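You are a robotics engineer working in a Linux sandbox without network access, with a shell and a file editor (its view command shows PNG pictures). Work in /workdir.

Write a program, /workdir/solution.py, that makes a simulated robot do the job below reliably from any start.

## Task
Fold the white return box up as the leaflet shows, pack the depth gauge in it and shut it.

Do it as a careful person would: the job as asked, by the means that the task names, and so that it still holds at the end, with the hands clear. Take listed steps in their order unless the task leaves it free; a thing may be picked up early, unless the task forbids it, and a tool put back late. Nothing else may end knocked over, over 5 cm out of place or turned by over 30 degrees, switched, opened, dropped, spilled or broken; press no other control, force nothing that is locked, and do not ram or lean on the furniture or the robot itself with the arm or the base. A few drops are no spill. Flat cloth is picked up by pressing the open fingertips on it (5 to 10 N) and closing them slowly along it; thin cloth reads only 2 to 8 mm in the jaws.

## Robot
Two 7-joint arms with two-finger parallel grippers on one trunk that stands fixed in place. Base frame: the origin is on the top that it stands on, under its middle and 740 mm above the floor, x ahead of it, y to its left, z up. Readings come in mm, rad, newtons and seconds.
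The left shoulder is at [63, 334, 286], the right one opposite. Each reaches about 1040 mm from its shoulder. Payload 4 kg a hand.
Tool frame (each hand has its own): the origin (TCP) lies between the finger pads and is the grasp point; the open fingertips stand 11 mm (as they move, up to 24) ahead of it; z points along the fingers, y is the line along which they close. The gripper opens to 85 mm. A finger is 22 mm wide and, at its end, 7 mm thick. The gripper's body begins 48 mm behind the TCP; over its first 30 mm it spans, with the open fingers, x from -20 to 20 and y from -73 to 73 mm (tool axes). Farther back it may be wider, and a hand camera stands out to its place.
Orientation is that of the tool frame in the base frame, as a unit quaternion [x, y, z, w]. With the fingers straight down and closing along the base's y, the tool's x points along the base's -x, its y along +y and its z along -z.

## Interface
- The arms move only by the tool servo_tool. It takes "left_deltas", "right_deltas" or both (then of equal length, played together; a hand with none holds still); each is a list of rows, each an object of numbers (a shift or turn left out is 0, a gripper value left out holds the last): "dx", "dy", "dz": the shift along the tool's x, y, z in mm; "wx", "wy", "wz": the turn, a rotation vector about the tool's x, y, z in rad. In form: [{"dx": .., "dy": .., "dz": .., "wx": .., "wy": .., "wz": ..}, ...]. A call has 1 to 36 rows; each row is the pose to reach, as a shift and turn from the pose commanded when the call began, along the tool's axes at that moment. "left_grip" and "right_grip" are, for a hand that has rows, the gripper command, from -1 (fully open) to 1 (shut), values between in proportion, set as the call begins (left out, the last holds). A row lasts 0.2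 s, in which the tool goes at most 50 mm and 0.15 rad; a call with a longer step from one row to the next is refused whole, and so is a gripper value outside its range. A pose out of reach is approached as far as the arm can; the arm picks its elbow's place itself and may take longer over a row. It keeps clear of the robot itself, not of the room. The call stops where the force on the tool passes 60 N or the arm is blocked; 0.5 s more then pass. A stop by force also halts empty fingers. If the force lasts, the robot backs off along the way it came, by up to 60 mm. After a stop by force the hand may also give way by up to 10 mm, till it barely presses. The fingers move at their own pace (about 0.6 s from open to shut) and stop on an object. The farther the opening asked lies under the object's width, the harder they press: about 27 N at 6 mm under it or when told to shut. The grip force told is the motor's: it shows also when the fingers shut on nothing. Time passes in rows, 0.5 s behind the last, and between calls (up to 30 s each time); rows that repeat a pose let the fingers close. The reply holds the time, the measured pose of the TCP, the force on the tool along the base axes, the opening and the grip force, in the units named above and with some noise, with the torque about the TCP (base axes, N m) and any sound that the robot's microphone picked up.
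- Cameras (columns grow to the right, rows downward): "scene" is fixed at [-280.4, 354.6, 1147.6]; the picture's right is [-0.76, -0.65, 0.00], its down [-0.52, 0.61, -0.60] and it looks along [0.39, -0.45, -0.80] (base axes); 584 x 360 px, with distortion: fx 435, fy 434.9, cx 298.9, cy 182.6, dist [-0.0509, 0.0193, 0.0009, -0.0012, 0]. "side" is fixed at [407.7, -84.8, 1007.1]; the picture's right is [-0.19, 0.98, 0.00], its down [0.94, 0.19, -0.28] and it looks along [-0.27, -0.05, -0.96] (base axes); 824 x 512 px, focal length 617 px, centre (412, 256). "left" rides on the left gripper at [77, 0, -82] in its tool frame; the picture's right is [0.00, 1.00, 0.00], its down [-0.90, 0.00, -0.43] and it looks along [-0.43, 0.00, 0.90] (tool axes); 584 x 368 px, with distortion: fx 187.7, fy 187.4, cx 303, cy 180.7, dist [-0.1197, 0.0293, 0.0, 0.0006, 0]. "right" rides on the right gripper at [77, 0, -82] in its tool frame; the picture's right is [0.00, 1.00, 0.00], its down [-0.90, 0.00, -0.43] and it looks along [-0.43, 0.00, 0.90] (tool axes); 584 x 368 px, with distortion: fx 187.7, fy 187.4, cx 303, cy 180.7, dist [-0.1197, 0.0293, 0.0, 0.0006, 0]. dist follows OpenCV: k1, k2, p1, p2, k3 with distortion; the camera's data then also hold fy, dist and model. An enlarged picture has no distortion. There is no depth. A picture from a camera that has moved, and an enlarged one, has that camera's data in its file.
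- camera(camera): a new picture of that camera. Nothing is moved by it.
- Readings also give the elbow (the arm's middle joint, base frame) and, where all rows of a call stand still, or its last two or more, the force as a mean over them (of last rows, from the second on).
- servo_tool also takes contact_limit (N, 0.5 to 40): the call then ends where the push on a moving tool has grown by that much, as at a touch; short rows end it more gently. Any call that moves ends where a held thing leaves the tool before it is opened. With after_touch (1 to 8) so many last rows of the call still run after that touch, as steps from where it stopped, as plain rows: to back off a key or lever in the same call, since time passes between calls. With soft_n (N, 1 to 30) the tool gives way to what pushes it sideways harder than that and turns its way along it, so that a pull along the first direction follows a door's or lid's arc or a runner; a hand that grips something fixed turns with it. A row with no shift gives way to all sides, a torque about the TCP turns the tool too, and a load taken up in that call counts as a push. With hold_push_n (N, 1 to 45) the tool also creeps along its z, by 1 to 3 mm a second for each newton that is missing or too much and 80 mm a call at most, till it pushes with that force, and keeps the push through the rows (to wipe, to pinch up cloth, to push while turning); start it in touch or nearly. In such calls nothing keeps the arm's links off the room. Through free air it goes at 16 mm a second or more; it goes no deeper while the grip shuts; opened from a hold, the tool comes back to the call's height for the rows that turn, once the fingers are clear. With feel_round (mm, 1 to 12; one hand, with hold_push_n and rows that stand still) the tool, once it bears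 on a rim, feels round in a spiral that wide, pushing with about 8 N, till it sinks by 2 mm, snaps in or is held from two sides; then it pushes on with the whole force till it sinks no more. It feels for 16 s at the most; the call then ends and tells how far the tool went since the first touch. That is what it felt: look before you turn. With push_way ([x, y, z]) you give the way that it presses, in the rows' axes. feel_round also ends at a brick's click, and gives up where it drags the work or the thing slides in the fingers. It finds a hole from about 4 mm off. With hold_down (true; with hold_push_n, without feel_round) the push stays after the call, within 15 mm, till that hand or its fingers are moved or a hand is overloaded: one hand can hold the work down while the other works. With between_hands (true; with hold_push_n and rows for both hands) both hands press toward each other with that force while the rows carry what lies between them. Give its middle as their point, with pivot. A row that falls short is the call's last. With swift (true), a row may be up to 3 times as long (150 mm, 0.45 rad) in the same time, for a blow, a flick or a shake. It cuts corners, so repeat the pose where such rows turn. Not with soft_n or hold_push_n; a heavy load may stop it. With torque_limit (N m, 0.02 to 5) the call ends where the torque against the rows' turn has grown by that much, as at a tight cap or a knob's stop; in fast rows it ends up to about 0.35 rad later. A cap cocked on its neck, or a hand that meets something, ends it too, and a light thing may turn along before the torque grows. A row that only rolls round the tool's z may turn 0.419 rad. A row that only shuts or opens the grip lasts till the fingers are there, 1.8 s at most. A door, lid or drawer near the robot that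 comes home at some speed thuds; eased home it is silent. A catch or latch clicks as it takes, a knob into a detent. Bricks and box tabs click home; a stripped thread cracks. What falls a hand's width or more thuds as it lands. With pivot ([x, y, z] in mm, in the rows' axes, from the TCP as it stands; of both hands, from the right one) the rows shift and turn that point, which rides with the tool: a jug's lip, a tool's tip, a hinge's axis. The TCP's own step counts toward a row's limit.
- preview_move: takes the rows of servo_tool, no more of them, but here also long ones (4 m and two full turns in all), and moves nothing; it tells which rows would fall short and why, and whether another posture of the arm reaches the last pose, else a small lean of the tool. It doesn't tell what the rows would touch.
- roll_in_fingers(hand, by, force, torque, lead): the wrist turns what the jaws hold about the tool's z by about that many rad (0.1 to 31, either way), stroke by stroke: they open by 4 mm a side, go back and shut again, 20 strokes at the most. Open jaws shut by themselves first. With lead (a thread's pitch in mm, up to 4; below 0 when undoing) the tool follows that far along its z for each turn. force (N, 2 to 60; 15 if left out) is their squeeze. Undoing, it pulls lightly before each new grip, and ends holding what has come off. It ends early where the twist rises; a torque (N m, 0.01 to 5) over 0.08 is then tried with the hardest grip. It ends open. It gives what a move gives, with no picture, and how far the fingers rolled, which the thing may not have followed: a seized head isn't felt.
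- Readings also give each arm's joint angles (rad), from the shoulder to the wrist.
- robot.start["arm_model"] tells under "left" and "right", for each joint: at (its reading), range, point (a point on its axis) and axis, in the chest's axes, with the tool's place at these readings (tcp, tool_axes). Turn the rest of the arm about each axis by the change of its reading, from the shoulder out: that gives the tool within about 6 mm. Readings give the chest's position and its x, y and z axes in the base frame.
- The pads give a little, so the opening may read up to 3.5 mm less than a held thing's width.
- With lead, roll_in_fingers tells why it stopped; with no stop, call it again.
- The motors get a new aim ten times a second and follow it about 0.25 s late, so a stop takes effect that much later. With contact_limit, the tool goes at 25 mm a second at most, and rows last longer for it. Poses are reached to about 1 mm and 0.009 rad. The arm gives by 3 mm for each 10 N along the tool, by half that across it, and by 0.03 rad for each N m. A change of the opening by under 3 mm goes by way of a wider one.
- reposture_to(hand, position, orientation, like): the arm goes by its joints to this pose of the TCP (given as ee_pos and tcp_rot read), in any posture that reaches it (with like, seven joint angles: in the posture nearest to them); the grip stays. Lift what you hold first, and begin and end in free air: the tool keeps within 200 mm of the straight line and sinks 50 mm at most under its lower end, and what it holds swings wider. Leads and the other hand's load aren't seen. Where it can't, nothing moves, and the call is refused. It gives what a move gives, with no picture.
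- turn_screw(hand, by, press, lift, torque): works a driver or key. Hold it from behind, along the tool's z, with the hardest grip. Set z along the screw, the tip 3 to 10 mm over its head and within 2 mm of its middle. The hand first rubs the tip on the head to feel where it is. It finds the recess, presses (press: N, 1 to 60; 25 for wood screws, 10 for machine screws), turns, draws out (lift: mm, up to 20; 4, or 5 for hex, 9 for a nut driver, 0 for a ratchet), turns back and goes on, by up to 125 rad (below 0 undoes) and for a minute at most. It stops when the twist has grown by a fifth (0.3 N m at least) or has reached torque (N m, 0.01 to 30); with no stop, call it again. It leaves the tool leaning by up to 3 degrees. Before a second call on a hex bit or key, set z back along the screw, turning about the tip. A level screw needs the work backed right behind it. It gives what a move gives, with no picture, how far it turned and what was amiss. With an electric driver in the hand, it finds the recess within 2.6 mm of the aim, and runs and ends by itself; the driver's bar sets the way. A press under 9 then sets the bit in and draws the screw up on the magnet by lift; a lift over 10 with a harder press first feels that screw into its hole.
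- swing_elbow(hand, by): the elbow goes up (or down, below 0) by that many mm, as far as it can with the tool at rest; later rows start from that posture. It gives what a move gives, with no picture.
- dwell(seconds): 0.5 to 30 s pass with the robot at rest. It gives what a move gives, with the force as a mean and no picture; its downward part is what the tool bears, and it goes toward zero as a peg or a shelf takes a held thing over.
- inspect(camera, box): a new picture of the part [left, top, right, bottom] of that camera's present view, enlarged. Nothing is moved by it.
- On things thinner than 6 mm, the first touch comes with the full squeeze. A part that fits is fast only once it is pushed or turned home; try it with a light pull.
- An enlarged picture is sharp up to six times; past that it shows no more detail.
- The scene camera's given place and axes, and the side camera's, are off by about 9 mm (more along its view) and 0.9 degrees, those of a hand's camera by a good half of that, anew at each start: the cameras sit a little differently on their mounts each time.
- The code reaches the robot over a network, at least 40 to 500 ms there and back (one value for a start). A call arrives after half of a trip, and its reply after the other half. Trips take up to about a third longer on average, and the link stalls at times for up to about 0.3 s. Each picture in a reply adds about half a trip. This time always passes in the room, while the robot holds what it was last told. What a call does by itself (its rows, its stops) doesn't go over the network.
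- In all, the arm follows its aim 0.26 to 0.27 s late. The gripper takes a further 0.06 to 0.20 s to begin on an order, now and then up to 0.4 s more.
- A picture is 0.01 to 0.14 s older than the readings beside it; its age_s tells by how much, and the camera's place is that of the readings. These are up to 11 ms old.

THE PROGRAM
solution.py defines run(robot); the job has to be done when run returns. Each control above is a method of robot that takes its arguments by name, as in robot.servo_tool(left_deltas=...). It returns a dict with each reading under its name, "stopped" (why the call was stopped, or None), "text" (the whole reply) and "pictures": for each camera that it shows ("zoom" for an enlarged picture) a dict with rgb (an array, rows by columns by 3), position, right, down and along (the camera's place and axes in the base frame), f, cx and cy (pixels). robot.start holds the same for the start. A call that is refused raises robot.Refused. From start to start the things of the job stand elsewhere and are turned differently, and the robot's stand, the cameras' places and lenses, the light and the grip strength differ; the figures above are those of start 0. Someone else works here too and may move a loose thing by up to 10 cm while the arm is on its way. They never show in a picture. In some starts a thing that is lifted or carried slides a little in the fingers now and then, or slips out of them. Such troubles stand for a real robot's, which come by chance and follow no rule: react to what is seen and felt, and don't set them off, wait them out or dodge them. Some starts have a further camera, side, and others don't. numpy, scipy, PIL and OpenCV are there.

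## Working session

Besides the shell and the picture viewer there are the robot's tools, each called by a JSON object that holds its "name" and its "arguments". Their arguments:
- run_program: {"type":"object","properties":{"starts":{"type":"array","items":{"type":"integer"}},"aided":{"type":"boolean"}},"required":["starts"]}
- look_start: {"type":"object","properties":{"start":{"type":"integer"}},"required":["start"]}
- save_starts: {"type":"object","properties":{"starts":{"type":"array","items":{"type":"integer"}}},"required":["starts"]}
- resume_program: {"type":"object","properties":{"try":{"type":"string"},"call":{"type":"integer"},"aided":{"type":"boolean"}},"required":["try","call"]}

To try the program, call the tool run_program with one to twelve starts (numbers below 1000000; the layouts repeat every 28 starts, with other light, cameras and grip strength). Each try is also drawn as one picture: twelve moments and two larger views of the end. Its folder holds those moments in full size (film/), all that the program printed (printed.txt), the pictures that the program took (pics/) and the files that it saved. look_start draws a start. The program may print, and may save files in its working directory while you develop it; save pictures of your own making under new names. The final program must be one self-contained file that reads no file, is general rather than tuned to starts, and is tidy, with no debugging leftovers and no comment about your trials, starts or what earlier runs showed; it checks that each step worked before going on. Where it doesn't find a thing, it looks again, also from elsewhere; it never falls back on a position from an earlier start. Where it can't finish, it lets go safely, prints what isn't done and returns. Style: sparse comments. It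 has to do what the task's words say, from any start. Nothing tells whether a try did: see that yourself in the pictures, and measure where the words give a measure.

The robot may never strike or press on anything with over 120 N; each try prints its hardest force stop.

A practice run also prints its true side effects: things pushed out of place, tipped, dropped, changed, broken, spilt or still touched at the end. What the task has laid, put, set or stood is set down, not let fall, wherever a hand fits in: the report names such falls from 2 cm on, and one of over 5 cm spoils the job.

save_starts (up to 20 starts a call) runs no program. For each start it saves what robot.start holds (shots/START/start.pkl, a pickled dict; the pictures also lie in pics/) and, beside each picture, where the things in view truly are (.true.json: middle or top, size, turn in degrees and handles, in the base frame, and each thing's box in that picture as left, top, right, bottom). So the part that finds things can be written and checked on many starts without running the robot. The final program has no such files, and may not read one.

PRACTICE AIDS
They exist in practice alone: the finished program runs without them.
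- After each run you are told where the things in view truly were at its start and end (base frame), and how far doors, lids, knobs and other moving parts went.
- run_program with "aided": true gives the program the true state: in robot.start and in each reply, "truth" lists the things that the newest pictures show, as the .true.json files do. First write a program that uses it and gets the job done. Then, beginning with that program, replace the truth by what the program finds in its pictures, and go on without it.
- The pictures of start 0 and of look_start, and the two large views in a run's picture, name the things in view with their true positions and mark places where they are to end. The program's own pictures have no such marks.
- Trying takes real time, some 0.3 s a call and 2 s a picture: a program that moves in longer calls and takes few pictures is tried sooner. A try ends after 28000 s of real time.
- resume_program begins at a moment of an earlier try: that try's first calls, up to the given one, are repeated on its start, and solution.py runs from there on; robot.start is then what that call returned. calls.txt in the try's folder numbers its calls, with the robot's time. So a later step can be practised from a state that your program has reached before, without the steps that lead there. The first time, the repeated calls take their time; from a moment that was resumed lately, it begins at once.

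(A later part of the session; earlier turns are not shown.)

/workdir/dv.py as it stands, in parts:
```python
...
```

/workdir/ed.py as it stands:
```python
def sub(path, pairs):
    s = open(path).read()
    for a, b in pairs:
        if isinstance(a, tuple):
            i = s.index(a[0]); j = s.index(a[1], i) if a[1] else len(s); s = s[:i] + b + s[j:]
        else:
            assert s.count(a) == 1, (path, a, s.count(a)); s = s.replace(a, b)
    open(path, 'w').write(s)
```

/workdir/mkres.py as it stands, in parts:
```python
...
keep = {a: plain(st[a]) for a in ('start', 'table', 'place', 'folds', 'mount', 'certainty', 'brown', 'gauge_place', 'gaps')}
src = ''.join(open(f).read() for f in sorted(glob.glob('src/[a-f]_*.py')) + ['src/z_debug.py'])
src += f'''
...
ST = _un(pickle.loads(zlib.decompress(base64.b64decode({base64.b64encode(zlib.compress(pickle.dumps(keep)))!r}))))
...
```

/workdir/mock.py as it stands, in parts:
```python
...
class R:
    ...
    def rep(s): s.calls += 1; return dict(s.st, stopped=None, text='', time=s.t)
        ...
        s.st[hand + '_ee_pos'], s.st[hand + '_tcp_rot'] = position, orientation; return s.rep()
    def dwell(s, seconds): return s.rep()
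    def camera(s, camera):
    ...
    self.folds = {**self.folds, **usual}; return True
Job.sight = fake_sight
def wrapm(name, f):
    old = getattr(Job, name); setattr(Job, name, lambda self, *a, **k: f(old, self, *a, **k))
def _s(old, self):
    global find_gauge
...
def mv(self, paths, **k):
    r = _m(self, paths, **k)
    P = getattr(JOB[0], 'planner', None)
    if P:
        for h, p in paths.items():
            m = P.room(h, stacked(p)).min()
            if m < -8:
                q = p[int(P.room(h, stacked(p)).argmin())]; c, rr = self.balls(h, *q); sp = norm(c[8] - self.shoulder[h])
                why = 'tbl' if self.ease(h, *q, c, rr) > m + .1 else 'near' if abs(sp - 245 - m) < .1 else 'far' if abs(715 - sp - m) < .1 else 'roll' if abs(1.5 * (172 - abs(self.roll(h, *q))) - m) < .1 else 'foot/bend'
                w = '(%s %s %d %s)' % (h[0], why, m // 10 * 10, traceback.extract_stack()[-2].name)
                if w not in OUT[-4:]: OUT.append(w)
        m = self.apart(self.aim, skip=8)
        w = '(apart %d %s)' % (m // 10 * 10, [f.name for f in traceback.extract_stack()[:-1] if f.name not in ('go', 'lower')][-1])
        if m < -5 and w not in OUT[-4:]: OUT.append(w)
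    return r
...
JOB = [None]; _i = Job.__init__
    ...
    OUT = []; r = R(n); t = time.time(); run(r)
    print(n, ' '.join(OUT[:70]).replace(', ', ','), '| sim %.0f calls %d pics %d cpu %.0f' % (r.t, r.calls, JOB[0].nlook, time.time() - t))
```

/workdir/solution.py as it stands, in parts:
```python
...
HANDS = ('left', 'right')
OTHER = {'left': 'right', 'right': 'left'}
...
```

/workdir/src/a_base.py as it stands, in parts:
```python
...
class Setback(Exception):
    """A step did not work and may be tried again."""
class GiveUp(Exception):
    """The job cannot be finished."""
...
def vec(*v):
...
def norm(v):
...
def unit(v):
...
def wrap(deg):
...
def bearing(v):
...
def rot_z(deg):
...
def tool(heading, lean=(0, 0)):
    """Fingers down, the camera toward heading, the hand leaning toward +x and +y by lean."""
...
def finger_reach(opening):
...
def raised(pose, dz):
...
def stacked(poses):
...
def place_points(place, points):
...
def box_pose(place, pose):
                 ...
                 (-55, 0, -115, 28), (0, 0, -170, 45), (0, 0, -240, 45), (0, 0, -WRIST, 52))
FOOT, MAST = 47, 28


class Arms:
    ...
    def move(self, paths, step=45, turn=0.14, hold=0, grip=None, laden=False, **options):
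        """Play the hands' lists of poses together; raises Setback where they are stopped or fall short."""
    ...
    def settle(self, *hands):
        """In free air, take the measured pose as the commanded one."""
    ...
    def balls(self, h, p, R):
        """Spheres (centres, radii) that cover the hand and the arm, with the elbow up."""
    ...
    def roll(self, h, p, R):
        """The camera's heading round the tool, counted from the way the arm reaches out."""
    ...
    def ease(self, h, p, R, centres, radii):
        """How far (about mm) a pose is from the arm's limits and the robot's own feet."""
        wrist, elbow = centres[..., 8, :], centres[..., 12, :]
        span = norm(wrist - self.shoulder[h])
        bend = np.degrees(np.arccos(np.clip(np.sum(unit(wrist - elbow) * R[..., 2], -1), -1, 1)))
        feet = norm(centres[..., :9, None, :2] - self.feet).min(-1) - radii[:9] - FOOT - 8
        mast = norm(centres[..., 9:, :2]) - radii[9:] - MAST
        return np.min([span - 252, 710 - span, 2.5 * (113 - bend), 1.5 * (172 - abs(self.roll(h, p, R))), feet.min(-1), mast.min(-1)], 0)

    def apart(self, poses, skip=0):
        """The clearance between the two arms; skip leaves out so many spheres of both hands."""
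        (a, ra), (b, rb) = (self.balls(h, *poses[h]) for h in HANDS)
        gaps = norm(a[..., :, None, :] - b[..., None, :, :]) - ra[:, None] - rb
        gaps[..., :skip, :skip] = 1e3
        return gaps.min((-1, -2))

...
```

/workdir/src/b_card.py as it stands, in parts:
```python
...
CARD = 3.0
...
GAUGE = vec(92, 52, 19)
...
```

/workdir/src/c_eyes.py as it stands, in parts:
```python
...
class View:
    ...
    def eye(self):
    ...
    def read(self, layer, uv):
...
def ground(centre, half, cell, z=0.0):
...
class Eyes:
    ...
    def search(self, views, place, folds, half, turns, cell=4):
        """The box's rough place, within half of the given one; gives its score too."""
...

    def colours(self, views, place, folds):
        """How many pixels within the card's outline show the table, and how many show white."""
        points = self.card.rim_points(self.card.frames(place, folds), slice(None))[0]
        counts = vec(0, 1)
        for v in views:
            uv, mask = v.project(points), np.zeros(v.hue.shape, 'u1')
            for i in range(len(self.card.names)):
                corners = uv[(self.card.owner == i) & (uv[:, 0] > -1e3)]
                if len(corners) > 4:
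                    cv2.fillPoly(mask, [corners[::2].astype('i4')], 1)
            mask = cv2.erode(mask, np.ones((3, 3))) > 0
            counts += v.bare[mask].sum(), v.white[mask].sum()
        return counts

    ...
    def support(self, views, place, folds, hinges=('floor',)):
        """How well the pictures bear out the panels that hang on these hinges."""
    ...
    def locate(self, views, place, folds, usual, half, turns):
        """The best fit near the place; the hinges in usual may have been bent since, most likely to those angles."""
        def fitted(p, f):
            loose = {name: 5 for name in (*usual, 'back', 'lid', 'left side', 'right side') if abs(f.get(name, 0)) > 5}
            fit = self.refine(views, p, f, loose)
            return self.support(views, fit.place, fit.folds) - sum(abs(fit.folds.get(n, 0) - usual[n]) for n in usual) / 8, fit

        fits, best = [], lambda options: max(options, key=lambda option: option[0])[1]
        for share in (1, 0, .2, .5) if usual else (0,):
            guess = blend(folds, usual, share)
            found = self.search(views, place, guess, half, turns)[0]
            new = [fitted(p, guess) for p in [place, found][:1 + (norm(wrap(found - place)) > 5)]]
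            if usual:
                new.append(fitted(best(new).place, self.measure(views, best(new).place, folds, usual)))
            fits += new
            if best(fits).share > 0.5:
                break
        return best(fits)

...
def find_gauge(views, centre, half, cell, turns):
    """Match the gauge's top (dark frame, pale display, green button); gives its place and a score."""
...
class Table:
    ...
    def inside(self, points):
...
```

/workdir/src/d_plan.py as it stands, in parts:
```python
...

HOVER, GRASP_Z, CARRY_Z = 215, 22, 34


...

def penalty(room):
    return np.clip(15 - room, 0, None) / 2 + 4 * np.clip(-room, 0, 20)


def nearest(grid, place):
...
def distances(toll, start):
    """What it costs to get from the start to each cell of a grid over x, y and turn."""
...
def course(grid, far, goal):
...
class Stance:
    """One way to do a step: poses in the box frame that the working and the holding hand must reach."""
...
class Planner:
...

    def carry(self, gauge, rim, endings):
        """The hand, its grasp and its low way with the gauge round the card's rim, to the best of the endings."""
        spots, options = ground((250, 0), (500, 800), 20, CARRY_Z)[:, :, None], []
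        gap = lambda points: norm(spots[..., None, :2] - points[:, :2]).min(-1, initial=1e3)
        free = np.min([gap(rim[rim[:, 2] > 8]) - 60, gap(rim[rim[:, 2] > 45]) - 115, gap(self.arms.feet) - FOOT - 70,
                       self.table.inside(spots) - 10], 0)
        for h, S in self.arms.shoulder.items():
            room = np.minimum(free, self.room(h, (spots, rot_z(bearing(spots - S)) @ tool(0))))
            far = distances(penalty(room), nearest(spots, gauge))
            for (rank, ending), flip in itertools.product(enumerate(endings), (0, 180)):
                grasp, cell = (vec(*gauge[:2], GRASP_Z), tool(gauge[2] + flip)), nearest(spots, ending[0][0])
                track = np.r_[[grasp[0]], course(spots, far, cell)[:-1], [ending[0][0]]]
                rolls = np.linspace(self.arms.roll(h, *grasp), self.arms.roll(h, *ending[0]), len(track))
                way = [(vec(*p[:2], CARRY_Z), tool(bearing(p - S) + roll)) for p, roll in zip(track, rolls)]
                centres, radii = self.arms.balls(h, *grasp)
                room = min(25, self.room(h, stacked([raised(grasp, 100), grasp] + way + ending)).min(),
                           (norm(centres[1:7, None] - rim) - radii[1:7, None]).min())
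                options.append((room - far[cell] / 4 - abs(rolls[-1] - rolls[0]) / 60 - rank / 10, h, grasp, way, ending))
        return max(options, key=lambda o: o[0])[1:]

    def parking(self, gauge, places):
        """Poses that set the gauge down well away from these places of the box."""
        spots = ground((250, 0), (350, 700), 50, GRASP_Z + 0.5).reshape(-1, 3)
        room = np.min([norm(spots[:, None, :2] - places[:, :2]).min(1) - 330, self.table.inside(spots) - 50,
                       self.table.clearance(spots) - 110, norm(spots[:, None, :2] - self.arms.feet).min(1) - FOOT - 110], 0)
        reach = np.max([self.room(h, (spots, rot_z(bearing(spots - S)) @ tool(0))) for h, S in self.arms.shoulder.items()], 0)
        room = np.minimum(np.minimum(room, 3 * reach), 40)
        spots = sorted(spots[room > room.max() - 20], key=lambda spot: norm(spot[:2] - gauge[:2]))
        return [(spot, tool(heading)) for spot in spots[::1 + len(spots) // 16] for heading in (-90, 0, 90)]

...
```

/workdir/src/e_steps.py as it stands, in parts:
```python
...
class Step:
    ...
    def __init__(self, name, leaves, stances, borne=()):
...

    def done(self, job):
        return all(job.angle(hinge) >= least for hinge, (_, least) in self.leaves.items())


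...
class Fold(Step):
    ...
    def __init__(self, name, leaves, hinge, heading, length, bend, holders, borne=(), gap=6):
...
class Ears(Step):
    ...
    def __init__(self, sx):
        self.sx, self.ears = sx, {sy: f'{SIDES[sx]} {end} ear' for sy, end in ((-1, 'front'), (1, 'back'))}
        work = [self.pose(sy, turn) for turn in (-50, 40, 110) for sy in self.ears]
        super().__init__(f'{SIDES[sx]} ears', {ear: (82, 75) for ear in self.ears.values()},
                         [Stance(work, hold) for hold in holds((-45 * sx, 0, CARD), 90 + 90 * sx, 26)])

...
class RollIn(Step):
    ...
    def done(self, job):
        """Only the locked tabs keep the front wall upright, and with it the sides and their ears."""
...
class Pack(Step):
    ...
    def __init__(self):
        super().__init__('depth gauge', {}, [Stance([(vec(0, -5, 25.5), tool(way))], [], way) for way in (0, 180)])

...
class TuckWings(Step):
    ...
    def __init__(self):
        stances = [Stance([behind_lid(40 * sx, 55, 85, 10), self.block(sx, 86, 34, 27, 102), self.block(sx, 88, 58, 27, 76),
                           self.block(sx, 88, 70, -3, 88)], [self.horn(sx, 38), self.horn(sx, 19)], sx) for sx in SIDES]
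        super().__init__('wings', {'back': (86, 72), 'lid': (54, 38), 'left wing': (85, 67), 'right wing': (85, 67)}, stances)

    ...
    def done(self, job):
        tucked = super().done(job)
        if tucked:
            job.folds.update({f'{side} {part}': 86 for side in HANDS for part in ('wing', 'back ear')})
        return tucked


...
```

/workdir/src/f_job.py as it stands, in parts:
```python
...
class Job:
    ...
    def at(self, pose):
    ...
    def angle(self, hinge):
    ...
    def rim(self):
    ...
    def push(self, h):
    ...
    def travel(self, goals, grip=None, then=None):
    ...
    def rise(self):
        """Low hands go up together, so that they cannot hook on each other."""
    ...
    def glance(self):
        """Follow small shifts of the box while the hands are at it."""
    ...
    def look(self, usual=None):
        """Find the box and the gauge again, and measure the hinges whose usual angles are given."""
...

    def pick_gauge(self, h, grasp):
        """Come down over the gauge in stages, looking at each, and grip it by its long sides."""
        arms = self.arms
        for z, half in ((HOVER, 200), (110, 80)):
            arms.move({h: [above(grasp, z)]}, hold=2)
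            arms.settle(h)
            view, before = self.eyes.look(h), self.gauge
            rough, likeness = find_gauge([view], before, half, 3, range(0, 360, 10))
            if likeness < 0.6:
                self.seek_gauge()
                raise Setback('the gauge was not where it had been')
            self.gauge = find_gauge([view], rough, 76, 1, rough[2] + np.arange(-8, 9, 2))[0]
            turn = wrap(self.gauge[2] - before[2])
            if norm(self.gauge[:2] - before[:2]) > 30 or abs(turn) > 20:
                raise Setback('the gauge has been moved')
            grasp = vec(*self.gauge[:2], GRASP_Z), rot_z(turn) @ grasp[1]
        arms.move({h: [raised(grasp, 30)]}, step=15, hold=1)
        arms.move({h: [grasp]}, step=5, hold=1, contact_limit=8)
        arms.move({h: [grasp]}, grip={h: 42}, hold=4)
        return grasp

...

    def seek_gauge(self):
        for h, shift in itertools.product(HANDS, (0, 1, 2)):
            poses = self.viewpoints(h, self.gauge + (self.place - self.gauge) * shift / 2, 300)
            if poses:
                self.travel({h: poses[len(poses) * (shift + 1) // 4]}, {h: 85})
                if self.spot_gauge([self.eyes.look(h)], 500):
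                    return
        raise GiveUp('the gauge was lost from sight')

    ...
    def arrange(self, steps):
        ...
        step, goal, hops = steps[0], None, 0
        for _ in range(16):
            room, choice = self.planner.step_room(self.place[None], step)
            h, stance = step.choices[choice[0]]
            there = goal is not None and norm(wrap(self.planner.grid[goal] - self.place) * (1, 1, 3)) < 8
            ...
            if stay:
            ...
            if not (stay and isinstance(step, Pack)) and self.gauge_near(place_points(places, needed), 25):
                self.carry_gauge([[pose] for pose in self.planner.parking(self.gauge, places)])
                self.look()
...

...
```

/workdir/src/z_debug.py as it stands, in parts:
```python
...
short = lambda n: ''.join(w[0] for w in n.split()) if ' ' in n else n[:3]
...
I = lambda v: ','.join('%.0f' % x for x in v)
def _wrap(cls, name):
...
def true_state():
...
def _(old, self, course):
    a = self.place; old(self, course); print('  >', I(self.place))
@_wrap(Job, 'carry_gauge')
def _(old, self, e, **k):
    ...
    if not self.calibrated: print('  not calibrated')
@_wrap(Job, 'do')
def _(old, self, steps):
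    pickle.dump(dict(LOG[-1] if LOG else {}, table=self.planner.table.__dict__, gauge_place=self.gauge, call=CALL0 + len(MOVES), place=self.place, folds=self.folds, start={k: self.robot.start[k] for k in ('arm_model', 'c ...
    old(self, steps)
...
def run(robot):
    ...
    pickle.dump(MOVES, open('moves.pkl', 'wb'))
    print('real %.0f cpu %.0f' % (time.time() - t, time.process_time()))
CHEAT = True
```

View /tmp/o.png

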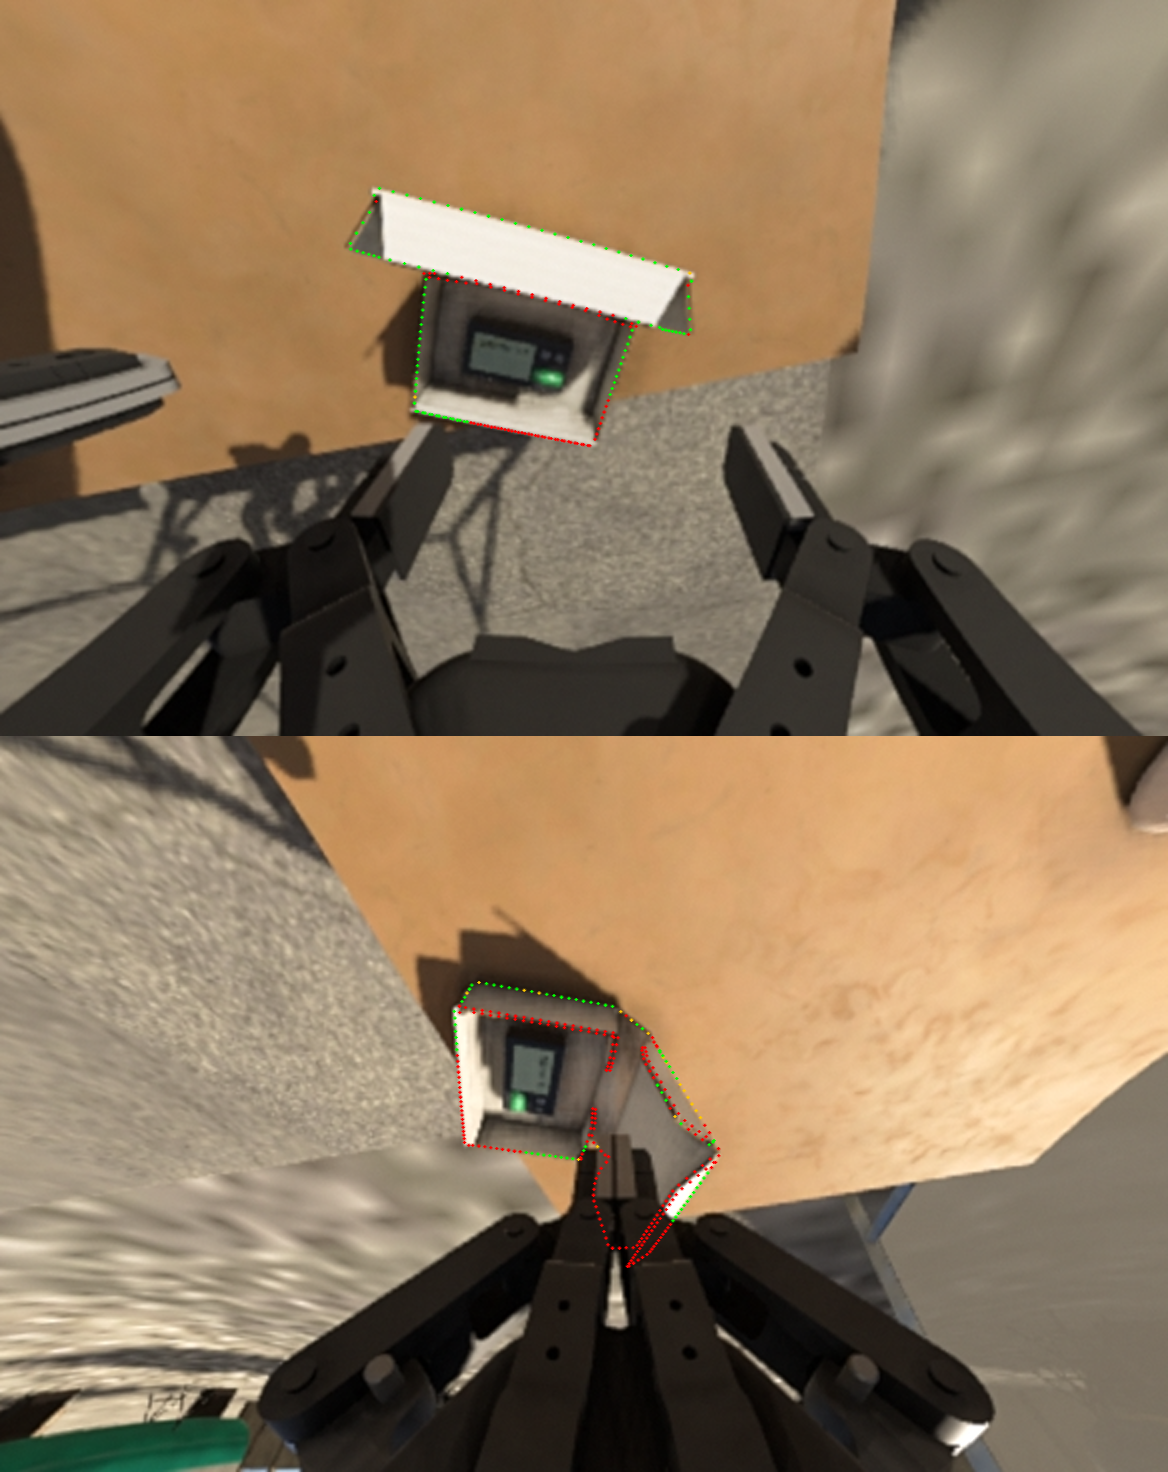

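```bash
cd /workdir; cat > /tmp/p4.py <<'E'
from ed import sub
sub('src/c_eyes.py', [
("""            found = self.search(views, place, guess, half, turns)[0]
""", """            found = self.home_in(views, place, guess, half, turns)
"""),
("for share in (1, 0, .2, .5) if usual", "for share in (1, 0, .25, .55) if usual"),
("""    def colours(self""", """    def home_in(self, views, place, folds, half, turns):
        \"\"\"Tall parts seem to shift farther than they do, so a long way is gone in steps.\"\"\"
        for _ in range(4):
            way = self.search(views, place, folds, half, turns)[0] - place
            if norm(way[:2]) < 10:
                return place + way
            place, half, turns = place + way * (.7, .7, 1), 30 + 0.5 * norm(way[:2]), range(-12, 13, 3)
        return place

    def colours(self"""),
])
sub('src/e_steps.py', [
("'left wing': (85, 67), 'right wing': (85, 67)}", "'left wing': (85, 0), 'right wing': (85, 0)}"),
("""        tucked = super().done(job)
""", """        \"\"\"A wing left outside the wall would stand at its crease's own angle.\"\"\"
        seen = lambda wing, angle: job.eyes.support(job.views, job.place, {**job.folds, wing: angle}, [wing])
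        tucked = super().done(job) and all(seen(f'{side} wing', 60) < seen(f'{side} wing', 85) + 3 for side in HANDS)
"""),
])
E
python3 /tmp/p4.py; export OMP_NUM_THREADS=1; (python3 e10.py 060_start2:63:65 060_start24:57:65 > /tmp/a.txt 2>&1 &) ; python3 e10.py  060_start20:59:70; cat /tmp/a.txt; python3 - <<'E'
s=open('/workdir/mock.py').read()
s=s.replace("    def dwell(s","    def swing_elbow(s, hand, by): return s.rep()\n    def dwell(s")
s=s.replace("Job.sight = fake_sight","Job.sight = fake_sight\nArms.lift_elbow = lambda self, h: None\nEyes.support = lambda *a: 0\nRollIn.done = lambda self, job: job.folds.update(self.usual) or True")
open('/workdir/mock.py','w').write(s)
E
(python3 mock.py 0 2 6 7 8 14 > /tmp/a.txt 2>&1 &) ; python3 mock.py 15 16 19 20 22 24; sleep 10; cat /tmp/a.txt
```

```text
start20 60   [-0.2  0.9  0.5] sh 0.72 b 0.00 lw 85/85 lid 53/52 bac 89/89 rw 85/85 4s
start20 62 n FAILED [-12.6  -9.    0.8] sh 0.17 b 0.07 lw 86/63 lid 52/34 bac 91/49 rw 86/60 1s
start20 63   [-0.3  0.9 -0.1] sh 0.42 b 0.00 lw 65/63 lid 31/33 bac 48/46 rw 59/60 20s
start20 66   [-0.9  0.5  0.4] sh 0.48 b 0.00 lw 66/63 lid 30/32 bac 46/71 rw 59/60 19s
start20 69   [0.1 0.2 0.1] sh 0.71 b 0.00 lw 85/86 lid 58/59 bac 85/84 rw 85/86 4s
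_start2 64   [1.3 0.4 0.4] sh 0.38 b 0.01 rw 65/62 bac 50/49 lid 23/23 lw 59/60 20s
start24 60   [ 0.2 -0.5 -0.3] sh 0.61 b 0.01 bac 90/89 rw 85/84 lid 53/52 lw 85/85 5s
start24 64   [-0.2 -0.1 -0.1] sh 0.83 b 0.00 bac 92/91 lid 90/92 fla 88/88 4s
The box is folded, packed and shut.
15 0l >[200,-40,-260] 1l (r foot/bend -10 travel) (r foot/bend -10 pick_gauge) (r foot/bend -20 pick_gauge) (r foot/bend -20 bear) (r foot/bend -40 bear) G[50,-600,-90] >[80,-160,-350] 2l >[140,-80,-300] >[160,-200,-210] >[100,-160,-180] 3l >[180,-20,-250] (r foot/bend -60 travel) >[120,120,-290] >[80,140,-290] 4r 5r 6r >[140,100,-290] >[160,-40,-220] 7l (r foot/bend -50 travel) >[160,20,-290] >[160,40,-320] 8r (l foot/bend -40 travel) >[80,180,-260] 9l >[160,40,-320] (l foot/bend -50 travel) >[180,80,-370] >[200,100,-370] 10l >[140,100,-430] >[140,160,-460] 11r 12r (r foot/bend -40 bear) (r foot/bend -30 bear) G[135,161,80] >[160,60,-480] 13r (r foot/bend -20 go) 14r | sim 1083 calls 402 pics 168 cpu 89
The box is folded, packed and shut.
16 >[340,440,-70] 0l >[380,460,40] 1l 2l >[340,480,-80] 3l >[320,520,-130] >[340,480,-220] 4l 5l 6l >[240,480,-140] 7l 8r >[300,400,-70] >[260,300,-40] 9l 10l 11l 12r (r foot/bend -30 travel) (r foot/bend -30 pick_gauge) (r foot/bend -30 bear) (r foot/bend -10 bear) G[257,296,-40] >[340,420,50] 13l 14l (r tbl -30 go) | sim 793 calls 295 pics 126 cpu 104
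The box is folded, packed and shut.
19 G[300,-550,180] >[320,20,0] 0l 1l 2l 3l 4r 5r 6r 7r 8l 9l 10l 11l 12l G[320,15,180] >[320,20,-10] 13l 14l | sim 728 calls 276 pics 100 cpu 49
The box is folded, packed and shut.
20 G[250,-150,90] >[480,120,110] 0l 1r 2r 3l 4l 5l 6l 7r 8l 9l 10r 11r 12l (r tbl -10 bear) (r foot/bend -20 bear) G[485,122,110] 13l 14r | sim 715 calls 272 pics 96 cpu 42
The box is folded, packed and shut.
22 0l (r foot/bend -90 travel) G[200,-550,180] >[220,-40,130] 1l >[160,-140,200] >[100,-160,190] 2l >[180,-240,120] (l foot/bend -10 travel) >[240,-320,80] 3l G[-100,-650,90] >[220,-400,90] (l foot/bend -20 rise) >[240,-420,100] (l foot/bend -20 travel) >[220,-420,160] >[220,-400,170] 4l 5l >[240,-300,190] 6l >[140,-160,290] >[120,-140,300] >[100,-160,310] 7l 8r >[220,-160,360] 9l >[220,60,360] >[220,120,360] 10l >[140,160,260] 11r 12r (r foot/bend -40 bear) G[135,161,260] >[220,60,170] 13l 14r | sim 1084 calls 408 pics 166 cpu 107
The box is folded, packed and shut.
24 G[350,450,360] >[340,0,20] 0l 1l 2r 3l 4r 5r 6r 7r 8l >[320,40,-10] 9l 10l 11l 12l G[319,35,350] 13l 14l | sim 701 calls 270 pics 100 cpu 46
```

```bash
cd /workdir; sleep 120; cat /tmp/a.txt; ls runs/048_start15/film runs/048_start15/pics; ls shots/15/pics
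```

```text
The box is folded, packed and shut.
0 G[300,-500,90] >[280,-60,160] >[320,-20,180] 0l 1l 2l 3l (apart -30 rise) 4l 5l 6l 7r 8l 9r 10r 11r 12l (r foot/bend -50 bear) (r foot/bend -30 bear) G[320,-15,180] >[320,-40,190] 13r 14r | sim 767 calls 284 pics 104 cpu 47
The box is folded, packed and shut.
2 G[300,450,360] >[300,-20,30] 0l 1r 2r 3r 4r 5r >[420,80,20] 6r 7r 8l 9l 10l 11l 12l G[422,75,380] 13l 14l | sim 771 calls 281 pics 100 cpu 51
The box is folded, packed and shut.
6 0r G[250,0,270] >[400,-400,80] 1r 2r >[340,-440,-30] 3r 4r 5r 6r 7l 8r >[340,-340,-120] 9r >[340,-300,-130] 10r 11r 12r (l foot/bend -20 rise) G[336,-297,230] (l foot/bend -20 travel) >[340,-300,-260] >[380,-300,-290] 13l (l foot/bend -20 rise) 14l (l foot/bend -20 travel) | sim 765 calls 291 pics 116 cpu 92
The box is folded, packed and shut.
7 (r foot/bend -20 pick_gauge) (r foot/bend -20 bear) G[350,-650,180] >[260,-240,-170] >[360,-300,-220] 0r 1l 2r 3l (apart -20 act) (l foot/bend -50 rise) (apart -10 rise) G[550,-700,180] (l foot/bend -50 travel) >[340,-360,-350] 4r 5r 6r >[340,-400,-380] 7r 8l >[340,-280,-470] 9r >[380,-380,-580] 10r 11r 12r G[383,-376,140] 13r 14r | sim 772 calls 303 pics 118 cpu 83
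The box is folded, packed and shut.
8 G[300,450,360] >[220,-120,20] >[360,-280,110] >[380,-300,140] 0r 1l 2r 3l (apart -10 act) (l foot/bend -50 rise) (apart -10 rise) (l foot/bend -50 travel) >[360,-360,10] 4r 5r 6r 7r >[420,-320,140] 8r 9r 10r >[360,-220,80] 11l 12l (l tbl -40 bear) G[365,-221,260] 13l 14l | sim 783 calls 297 pics 116 cpu 90
The box is folded, packed and shut.
14 G[550,-700,0] >[360,-380,110] >[320,-360,130] 0r 1l 2r >[360,-360,40] >[280,-460,-40] 3r 4r 5r 6r 7l 8r >[280,-380,-80] >[260,-260,-140] 9r 10r 11r 12l (r tbl -30 bear) (r tbl -40 bear) (r foot/bend -40 bear) (r foot/bend -40 set_down) G[257,-256,-320] >[320,-280,-270] >[360,-300,-290] 13l (l foot/bend -20 rise) 14l (l foot/bend -20 travel) | sim 802 calls 307 pics 124 cpu 87
runs/048_start15/film:
00_0s.png
01_0s.png
02_10s.png
03_10s.png
04_10s.png
05_19s.png
06_19s.png
07_28s.png
08_28s.png
09_28s.png
10_28s.png
11_28s.png

runs/048_start15/pics:
000_left.json
000_left.png
000_right.json
000_right.png
000_scene.json
000_scene.png
000_side.json
000_side.png
007_left.json
007_left.png
008_right.json
008_right.png
010_left.json
010_left.png
011_right.json
011_right.png
000_left.json
000_left.png
000_left.true.json
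000_right.json
000_right.png
000_right.true.json
000_scene.json
000_scene.png
000_scene.true.json
000_side.json
000_side.png
000_side.true.json
```

View /workdir/shots/15/pics/000_scene.png

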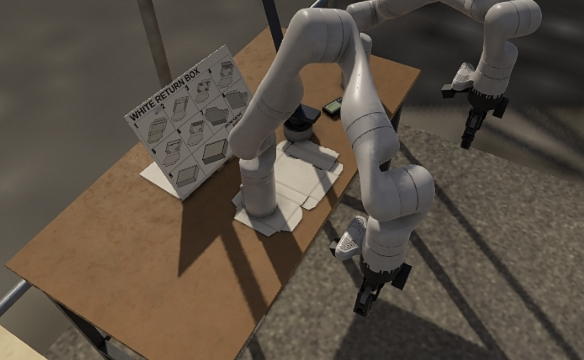

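```bash
cd /workdir; cat > /tmp/p5.py <<'E'
from ed import sub
sub('src/a_base.py', [
("FOOT, MAST = 47, 28\n", "FOOT, MAST = 47, 22\nFOOT_HEIGHTS = vec(110, 340, 340)\n"),
(("        feet = norm(centres[..., :9, None, :2]", "    def apart("), """        beside = norm(centres[..., :13, None, :2] - self.feet)
        feet = np.maximum(beside - FOOT, centres[..., :13, None, 2] - FOOT_HEIGHTS).min(-1)
        pillars = np.minimum(feet, beside[..., 0] - MAST) - radii[:13] - 8
        return np.min([span - 252, 710 - span, 2.5 * (113 - bend), 1.5 * (172 - abs(self.roll(h, p, R))), pillars.min(-1)], 0)

"""),
])
E
python3 /tmp/p5.py; python3 - <<'E'
s=open('/workdir/mock.py').read()
s=s.replace("""else 'foot/bend'""","""else 'bend' if abs(2.5 * (113 - np.degrees(np.arccos(unit(c[8] - c[12]) @ q[1][:, 2]))) - m) < .1 else 'pillar%d@%d,%d,%d' % ((norm(c[:13, None, :2] - self.feet).min(-1) - rr[:13]).argmin(), *q[0])""").replace("sp - 245","sp - 252").replace("715 - sp","710 - sp")
s=s.replace("| sim %.0f calls %d pics %d cpu %.0f' % (r.t, r.calls, JOB[0].nlook, time.time() - t))","| sim %.0f cpu %.0f' % (r.t, time.time() - t), flush=True)")
open('/workdir/mock.py','w').write(s)
E
export OMP_NUM_THREADS=1; python3 mock.py 0 7 14 > /tmp/a.txt 2>&1 & python3 mock.py 15 16 22 | grep -v ^The; wait; grep -v ^The /tmp/a.txt
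```

```text
15 0l >[200,-40,-260] 1l (r pillar10@64,172,215 -20 travel) (r pillar10@64,172,215 -20 pick_gauge) (r pillar11@64,172,110 -20 pick_gauge) (r pillar11@64,172,52 -20 pick_gauge) (r pillar11@64,172,22 -20 pick_gauge) (r pillar11@64,172,34 -20 bear) (r near -40 bear) (r near -20 bear) G[50,-600,-90] >[140,-160,-360] 2l >[160,-140,-450] >[80,-160,-530] 3l >[180,-20,-530] >[100,180,-620] >[80,160,-630] 4r 5r >[120,140,-640] 6r >[160,-60,-590] >[160,-40,-570] 7l (r pillar12@120,-70,345 -10 travel) (r pillar12@118,-69,215 -20 travel) >[160,20,-650] >[160,40,-690] 8r >[80,180,-620] 9l >[160,40,-680] >[160,80,-750] 10l (l pillar11@11,87,234 -30 travel) >[140,160,-820] 11r 12r (r near -40 bear) (r near -30 bear) (r pillar2@87,6,34 -40 bear) (r pillar2@87,6,70 -40 bear) G[135,161,80] >[160,80,-840] 13r (l near -10 go) 14r | sim 1045 cpu 95
16 >[340,420,10] >[300,360,40] 0r 1l 2l >[340,480,-80] 3l >[320,520,-130] >[340,480,-220] 4l 5l 6l >[240,460,-140] 7l 8r >[280,420,-80] >[300,400,-70] >[280,300,-50] 9l >[340,380,0] 10l 11l 12l (r pillar10@44,148,215 -40 travel) (r pillar10@44,148,215 -40 pick_gauge) (r pillar10@44,148,110 -30 pick_gauge) (r pillar11@44,148,52 -40 pick_gauge) (r pillar11@44,148,22 -40 pick_gauge) (r pillar11@44,148,34 -40 bear) (r pillar11@70,120,34 -20 bear) (r far -60 bear) (r far -60 set_down) (r far -90 rise) G[340,375,0] (r far -90 travel) >[280,220,50] >[200,80,120] >[220,60,130] >[200,60,150] 13r 14r | sim 890 cpu 106
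22 0l >[160,-140,280] >[200,-80,310] 1r G[200,-550,180] >[140,-160,360] 2l >[160,-140,250] >[100,-160,180] 3l G[100,-700,180] >[160,-200,210] >[220,-300,200] >[240,-340,180] >[220,-360,170] 4l 5l 6l >[220,-140,180] >[180,80,190] >[120,140,220] >[100,160,230] 7l 8r >[180,-40,310] >[220,-120,350] 9l >[200,-120,240] >[200,-160,210] 10r 11r 12l (r near -50 bear) (r near -20 bear) (r near -30 bear) (r near -30 set_down) G[198,-156,30] >[200,-40,300] 13l 14l | sim 1058 cpu 95
0 G[300,-500,90] >[280,-80,160] >[320,-40,180] 0l 1l 2l 3l (apart -40 rise) 4l 5l 6l 7r 8l 9r 10r 11r 12l (r near -50 bear) (r pillar4@130,-40,34 -20 bear) G[320,-35,180] >[300,-60,200] 13r 14r | sim 774 cpu 53
7 (r near -20 pick_gauge) (r near -20 bear) G[350,-650,180] >[260,-240,-170] >[360,-300,-220] 0r 1l 2r 3l (apart -20 act) (l far -50 rise) (apart -10 rise) (l far -50 travel) >[340,-360,-350] 4r 5r 6r >[240,-460,-390] 7r 8l 9l >[260,-380,-420] >[300,-260,-480] 10r 11r 12l (r near -20 bear) (r near -100 bear) (r near -80 bear) G[296,-258,-120] >[400,-380,-580] 13r 14r | sim 780 cpu 98
14 G[550,-700,0] >[360,-380,110] >[320,-360,130] 0r 1l 2r >[360,-360,40] >[300,-420,-10] >[300,-440,-40] 3r 4r 5r 6r 7l 8r >[280,-380,-80] >[260,-280,-130] 9r 10r 11r 12l (r tbl -30 bear) (r tbl -40 bear) (r tbl -10 bear) (r near -30 bear) (r near -50 bear) (r near -50 set_down) G[256,-277,-310] >[300,-280,-260] >[360,-300,-290] 13l (l far -20 rise) 14l (l far -20 travel) | sim 817 cpu 90
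```

```bash
cd /workdir; cat > /tmp/p6.py <<'E'
from ed import sub
sub('src/d_plan.py', [
("HOVER, GRASP_Z, CARRY_Z = 215, 22, 34\n", "HOVER, GRASP_Z, CARRY_Z, OVER_WALL_Z = 215, 22, 34, 71\n"),
("""def penalty(""", """def gauge_pose(place, z, lean):
    \"\"\"The hand on the gauge at (x, y, heading), leaning along its length.\"\"\"
    return vec(*place[:2], z + abs(lean) / 7), rot_z(place[2]) @ tool(0, (lean, 0))


def penalty("""),
(("    def carry(self", "    def parking("), '''    def grasps(self, h, gauge, rim):
        """The ways to take the gauge, as (room, flip, lean)."""
        for flip, lean in itertools.product((0, 180), (0, 15, -15, 30, -30)):
            poses = stacked([gauge_pose(gauge + (0, 0, flip), z, lean) for z in (GRASP_Z, HOVER)])
            yield min(self.room(h, poses).min(), self.off_card(h, poses, rim)), flip, lean

    def off_card(self, h, poses, rim):
        centres, radii = self.arms.balls(h, *poses)
        return (norm(centres[:, 1:7, None] - rim) - radii[1:7, None]).min()

    def takers(self, gauge, rim):
        room = {h: max(self.grasps(h, gauge, rim))[0] for h in HANDS}
        return [h for h in HANDS if room[h] >= min(10, max(room.values()))]

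    def carry(self, gauge, rim, ends):
        """A low way for the gauge to the best of the ends (x, y, heading): the hand, its lean, and (x, y, heading, z) along it."""
        spots, options = ground((250, 0), (500, 800), 20, CARRY_Z)[:, :, None], []
        gap = lambda points, others: norm(points[..., None, :2] - others[:, :2]).min(-1, initial=1e3)
        free = np.minimum(gap(spots, rim[rim[:, 2] > 47]) - 100, gap(spots, self.arms.feet) - FOOT - 60)
        near_wall = lambda points: gap(points, rim[rim[:, 2] > 8]) < 80
        risk = 4 * (self.table.inside(spots) < 25) + near_wall(spots)
        for h in self.takers(gauge, rim):
            S, grasps = self.arms.shoulder[h], list(self.grasps(h, gauge, rim))
            far = distances(risk + penalty(np.minimum(free, self.room(h, (spots, rot_z(bearing(spots - S)) @ tool(0))))), nearest(spots, gauge))
            for rank, end in enumerate(ends):
                cell = nearest(spots, end)
                track = np.r_[[gauge], course(spots, far, cell)[:-1], [end]]
                heights = np.where(near_wall(track), OVER_WALL_Z, CARRY_Z)
                for room, flip, lean in sorted(grasps, key=lambda g: abs(g[2]) / 4 - min(g[0], 25))[:5]:
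                    headings = vec(gauge[2] + flip, end[2])
                    rolls = wrap(headings - bearing(track[[0, -1]] - S))
                    track[:, 2] = bearing(track - S) + np.interp(range(len(track)), (0, max(1, len(track) - 6)), rolls)
                    poses = stacked([gauge_pose(p, z, lean) for p, z in zip(track, heights)] + [gauge_pose(end, HOVER, lean)])
                    room = min(25, room, self.room(h, poses).min(), self.off_card(h, poses, rim) + 10)
                    cost = far[cell] / 6 + abs(rolls[1] - rolls[0]) / 60 + rank / 10 + abs(lean) / 5
                    options.append((room + min(room, 0) - cost, h, lean, np.c_[track, heights]))
        return max(options, key=lambda o: o[0])[1:]

'''),
('''        """Poses that set the gauge down well away from these places of the box."""
        spots = ground((250, 0), (350, 700), 50, GRASP_Z + 0.5)''', '''        """Places for the gauge well away from these places of the box."""
        spots = ground((250, 0), (350, 700), 50, GRASP_Z)'''),
("return [(spot, tool(heading)) for spot in spots[::1 + len(spots) // 16] for heading in (-90, 0, 90)]",
 "return [vec(*spot[:2], heading) for spot in spots[::1 + len(spots) // 12] for heading in (-90, 0, 90)]"),
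])
sub('src/e_steps.py', [
("for turn in (-50, 40, 110) for sy", "for turn in (-50, 40, 140) for sy"),
(("        super().__init__('depth gauge'", "    def done(self, job):\n        if not job.spot"), '''        super().__init__('depth gauge', {}, [Stance([gauge_pose((0, -5, way), GRASP_Z, 0)], []) for way in (0, 180)])
        self.either = self.choices

    def adapt(self, job):
        takers = job.planner.takers(job.gauge, job.rim())
        self.choices = [choice for choice in self.either if choice[0] in takers]

    def act(self, job, h, way):
        job.carry_gauge([vec(*place_points(job.place, vec((0, -5, 0)))[0, :2], job.place[2] + turn) for turn in (0, 180)], boxed=True)

'''),
("""    def done(self, job):
        return all(""", """    def adapt(self, job):
        pass

    def done(self, job):
        return all("""),
])
sub('src/f_job.py', [
(("    def pick_gauge(self", "    def seek_gauge("), '''    def pick_gauge(self, h, place, lean):
        """Come down over the gauge in stages, looking at each, and grip it by its long sides; gives the grasp's place."""
        arms = self.arms
        for z, half in ((HOVER, 200), (110, 80)):
            arms.move({h: [gauge_pose(place, z, lean)]}, hold=2)
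            arms.settle(h)
            view, before = self.eyes.look(h), self.gauge
            rough, likeness = find_gauge([view], before, half, 3, range(0, 360, 10))
            if likeness < 0.6:
                self.rise()
                self.seek_gauge()
                raise Setback('the gauge was not where it had been')
            self.gauge = find_gauge([view], rough, 76, 1, rough[2] + np.arange(-8, 9, 2))[0]
            shift = vec(*(self.gauge - before)[:2], wrap(self.gauge[2] - before[2]))
            if norm(shift[:2]) > 30 or abs(shift[2]) > 20:
                raise Setback('the gauge has been moved')
            place = place + shift
        grasp = gauge_pose(place, GRASP_Z, lean)
        arms.move({h: [raised(grasp, 30)]}, step=15, hold=1)
        arms.move({h: [grasp]}, step=5, hold=1, contact_limit=8)
        arms.move({h: [grasp]}, grip={h: 42}, hold=4)
        return place

    def carry_gauge(self, ends, boxed=False):
        """Take the gauge to one of the ends; where that fails, it is set down at the last clear spot on the way."""
        arms, box = self.arms, self.place
        h, lean, track = self.planner.carry(self.gauge, self.rim(), ends)
        pose = lambda row, z=None: gauge_pose(row, z or row[3], lean)
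        self.travel({h: pose(track[0], HOVER)}, {h: 80}, then={h: [*map(pose, track), pose(track[-1], HOVER)]})
        track[0, :3] = self.pick_gauge(h, track[0, :3], lean)
        twist = self.gauge[2] - track[0, 2]
        clear = [k for k, row in enumerate(track[:-1]) if not k or row[3] == CARRY_Z and self.planner.table.inside(row) > 50]
        stops = sorted({*clear[::10], clear[-1], len(track) - 1})

        def bear(poses, step):
            if not self.holds_gauge(h):
                raise Setback('the gauge is not in the fingers')
            try:
                arms.move({h: poses}, step=step, turn=.1, hold=2, laden=True)
            finally:
                self.gauge = vec(*arms.aim[h][0][:2], twist + bearing(arms.aim[h][1][:, 0]))

        back, rest_z = [], GRASP_Z
        try:
            bear([pose(track[0])], 10)
            for a, b in zip(stops, stops[1:]):
                back = track[a:b + 1]
                if boxed and b == stops[-1]:
                    self.glance()
                    end = self.at(box_pose(box, pose(track[b])))[0]
                    track[a:, :3] += np.linspace(0, 3, b + 1 - a).clip(0, 1)[:, None] * vec(*(end - track[b, :3])[:2], wrap(self.place[2] - box[2]))
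                bear([*map(pose, track[a + 1:b + 1])], 25)
            back, rest_z = track[-1:], GRASP_Z + CARD * boxed
        finally:
            with suppress(Setback):
                if len(back):
                    back = back[norm(back[:, :2] - self.gauge[:2]).argmin()::-1]
                    bear([*map(pose, back)], 25)
            self.set_down(h, rest_z + abs(lean) / 7)

    def holds_gauge(self, h):
        return abs(self.arms.gap(h) - GAUGE[1]) < 6

    def set_down(self, h, z):
        """Open the hand, having lowered what it still holds until that touches."""
        arms = self.arms
        if self.holds_gauge(h):
            with suppress(Setback):
                arms.move({h: [raised(arms.aim[h], z - arms.aim[h][0][2])]}, step=4, hold=1, contact_limit=8)
        arms.move({h: [arms.aim[h]]}, grip={h: 66}, hold=3)
        self.rise()

'''),
("self.carry_gauge([[pose] for pose in self.planner.parking(self.gauge, places)])", "self.carry_gauge(self.planner.parking(self.gauge, places))"),
("""        for _ in range(16):
""", """        for _ in range(16):
            step.adapt(self)
"""),
])
E
python3 /tmp/p6.py; export OMP_NUM_THREADS=1; python3 mock.py 0 7 14 8 6 2 > /tmp/a.txt 2>&1 & python3 mock.py 15 16 22 20 24 2>&1 | grep -v "^The box is"; wait; grep -v "^The box is" /tmp/a.txt
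```

```text
15 0l >[200,-40,-260] 1l (r pillar10@64,172,215 -20 travel) (r pillar10@64,172,215 -20 pick_gauge) (r pillar11@64,172,110 -20 pick_gauge) (r pillar11@64,172,52 -20 pick_gauge) (r pillar11@64,172,22 -20 pick_gauge) (r pillar11@64,172,34 -20 bear) G[50,-600,-90] >[140,-160,-360] 2l >[160,-140,-450] >[80,-160,-530] 3l >[180,-20,-530] >[100,180,-620] >[80,160,-630] 4r 5r >[120,140,-640] 6r >[160,-60,-590] >[160,-40,-570] 7l (r pillar12@120,-70,345 -10 travel) (r pillar12@118,-69,215 -20 travel) >[160,20,-650] >[160,40,-690] 8r >[80,180,-620] 9l >[160,40,-680] >[160,80,-750] 10l (l pillar11@11,87,234 -30 travel) >[140,160,-820] 11r 12r G[135,161,80] >[160,80,-840] 13r (l near -10 go) 14r | sim 1049 cpu 57
16 >[340,420,10] >[300,360,40] 0r 1l 2l >[340,480,-80] 3l >[320,520,-130] >[340,480,-220] 4l 5l 6l >[240,460,-140] 7l 8r >[280,420,-80] >[300,400,-70] >[280,300,-50] 9l >[340,380,0] 10l 11l >[260,280,0] 12r G[260,275,0] >[220,60,130] >[200,60,150] 13r 14r | sim 871 cpu 74
22 0l >[160,-140,280] >[200,-80,310] 1r G[200,-550,270] >[140,-160,360] 2l >[160,-140,250] >[100,-160,180] 3l G[100,-700,270] >[160,-200,210] >[220,-300,200] >[240,-340,180] >[220,-360,170] 4l 5l 6l >[220,-140,180] >[180,80,190] >[120,140,220] >[100,160,230] 7l 8r >[180,-40,310] >[220,-120,350] 9l >[200,-120,240] >[200,-160,210] 10r 11r >[200,-80,210] 12r G[198,-76,390] >[200,-40,300] 13l 14l | sim 1084 cpu 66
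20 G[600,700,180] >[420,120,40] 0l 1r 2l >[340,20,0] 3l 4r 5r 6r 7r 8l 9l 10l 11l 12l G[340,15,180] >[340,40,-20] 13l 14l | sim 711 cpu 39
24 G[350,450,360] >[340,0,20] 0l 1l 2r 3l 4r 5r 6r 7r 8l >[320,20,-10] 9l 10l 11l 12l G[319,15,350] 13l 14l | sim 706 cpu 29
0 G[300,-500,90] >[280,-80,160] >[320,-40,180] 0l 1l 2l 3l (apart -40 rise) 4l 5l 6l 7r 8l 9r 10r 11r 12r G[320,-35,180] >[300,-60,200] 13r 14r | sim 781 cpu 31
7 G[350,-650,180] >[260,-240,-170] >[360,-300,-220] 0r 1l 2r 3l (apart -20 act) (l far -50 rise) (apart -10 rise) (l far -50 travel) >[340,-360,-350] 4r 5r 6r >[240,-460,-390] 7r 8l 9l >[260,-380,-420] >[300,-260,-480] 10r 11r >[360,-320,-400] 12r G[357,-324,140] 13r 14l | sim 773 cpu 61
14 G[550,-700,0] >[360,-380,110] >[320,-360,130] 0r 1l 2r >[360,-360,40] >[300,-420,-10] >[300,-440,-40] 3r 4r 5r 6r 7l 8r >[280,-380,-80] >[260,-280,-130] 9r 10r 11r >[300,-280,-260] >[360,-300,-290] 12r G[365,-302,70] 13l (l far -20 rise) 14l (l far -20 travel) | sim 803 cpu 53
8 G[300,450,270] >[220,-120,20] >[340,-300,140] 0r 1l 2r >[360,-300,50] >[340,-380,-20] 3r 4r 5r 6r 7l 8r >[380,-300,50] 9l >[380,-260,60] 10l 11l 12r (l tbl -30 bear) (l tbl -20 bear) G[384,-262,240] >[360,-240,80] 13l 14l | sim 779 cpu 81
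6 0r G[250,0,270] >[420,-380,80] 1r 2r >[320,-420,-40] 3r 4r 5r 6r 7l 8r >[320,-360,-80] >[280,-280,-120] 9r 10r 11r 12l G[276,-278,240] >[300,-280,-250] >[380,-300,-290] 13l (l far -20 rise) 14l (l far -20 travel) | sim 779 cpu 52
2 G[400,450,360] >[300,-20,30] 0l 1l 2r 3r 4r 5r >[400,60,10] 6r 7r 8l 9l 10l 11l 12l G[401,55,370] 13l 14l | sim 781 cpu 32
```

```bash
cd /workdir; python3 - <<'E'
from ed import sub
sub('src/f_job.py', [("back, rest_z = track[-1:], GRASP_Z + CARD * boxed", "back, rest_z = [], GRASP_Z + CARD * boxed")])
sub('src/z_debug.py', [
("""@_wrap(Job, 'do')
def _(old, self, steps):
""", """@_wrap(Job, 'prepare')
def _(old, self, steps):
    TRIES.append(steps[0].name)
    if TRIES.count(steps[0].name) > 4 or len(TRIES) - len(set(TRIES)) > 8 or self.arms.state['time'] > 2000: raise GiveUp('dev abort')
    return old(self, steps)
TRIES = []
@_wrap(Arms, 'lift_elbow')
def _(old, self, h):
    d = lambda: norm(self.balls(h, *self.pose(h))[0][12] - self.state[h + '_elbow'])
    a, t = d(), self.state['time']; old(self, h)
    if d() > 45: print('   elbow', h[0], '%.0f -> %.0f %.1fs' % (a, d(), self.state['time'] - t))
    ELB.append((a, d(), self.state['time'] - t))
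ELB = []
@_wrap(Job, 'do')
def _(old, self, steps):
"""),
("""    a = self.place; old(self, course); print('  >', I(self.place))
""", """    a = self.place; old(self, course); SLID.append(1); print('  >', I(self.place), 'off', I(wrap(self.place - HOP[0][-1])) if norm(wrap(self.place - HOP[0][-1])) > 6 else '')
    if len(SLID) > 32: raise GiveUp('dev abort')
SLID, HOP = [], [0]
@_wrap(Planner, 'hop')
def _(old, self, *a):
    r = old(self, *a); HOP[0] = r[2]; return r
"""),
("    print('real %.0f cpu %.0f' % (time.time() - t, time.process_time()))", "    e = np.array([x for x in ELB if x[2] > 0] or [(0, 0, 0)]); print('real %.0f cpu %.0f elbows %d' % (time.time() - t, time.process_time(), len(e)), e.mean(0))"),
])
E
cat > x_probe.py <<'E'
ERR = vec(0.8, 1.6, 0.6)
PROBE = True
@_wrap(Job, 'glance')
def _(old, self):
    old(self); tp, tf = true_state(); self.place = tp + ERR; ORIGIN[0] = tp
ORIGIN = [None]
@_wrap(Job, 'go')
def _(old, self, h, *a, **k):
    old(self, h, *a, **k)
    if ORIGIN[0] is None or traceback.extract_stack()[-3].name not in ('act', 'tuck'): return
    st = self.arms.state; out = []
    for g in HANDS:
        p, R = box_pose(ORIGIN[0], self.arms.pose(g)); out.append('%s %s F %s' % (g[0], I(p + R[:, 2] * finger_reach(self.arms.gap(g))), I(self.push(g))))
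    if PROBE: self.eyes.look(OTHER[h] if self.arms.gap(h) < 50 else h)
    tp, tf = true_state()
    print(' ', *out, '|', I(box_pose(ORIGIN[0], (tp * vec(1, 1, 0), np.eye(3)))[0][:2]), I([wrap(tp[2] - ORIGIN[0][2])]), *['%s %.0f' % (short(n), tf[n]) for n in ('back', 'lid', 'flap', 'left wing', 'right wing', 'left side', 'right side')])
@_wrap(Job, 'prepare')
def _(old, self, steps):
    if TRIES.count(steps[0].name) > 0: raise GiveUp('one try')
    ORIGIN[0] = None; return old(self, steps)
_sv = Job.survey
def _sv2(self):
    ST['folds'] = {k: min(v, 90) for k, v in ST['folds'].items()}; _sv(self)
Job.survey = _sv2
E
python3 mkres.py 060_start2 13 x_probe.py False
```

```text
resume 060_start2 call 437
```

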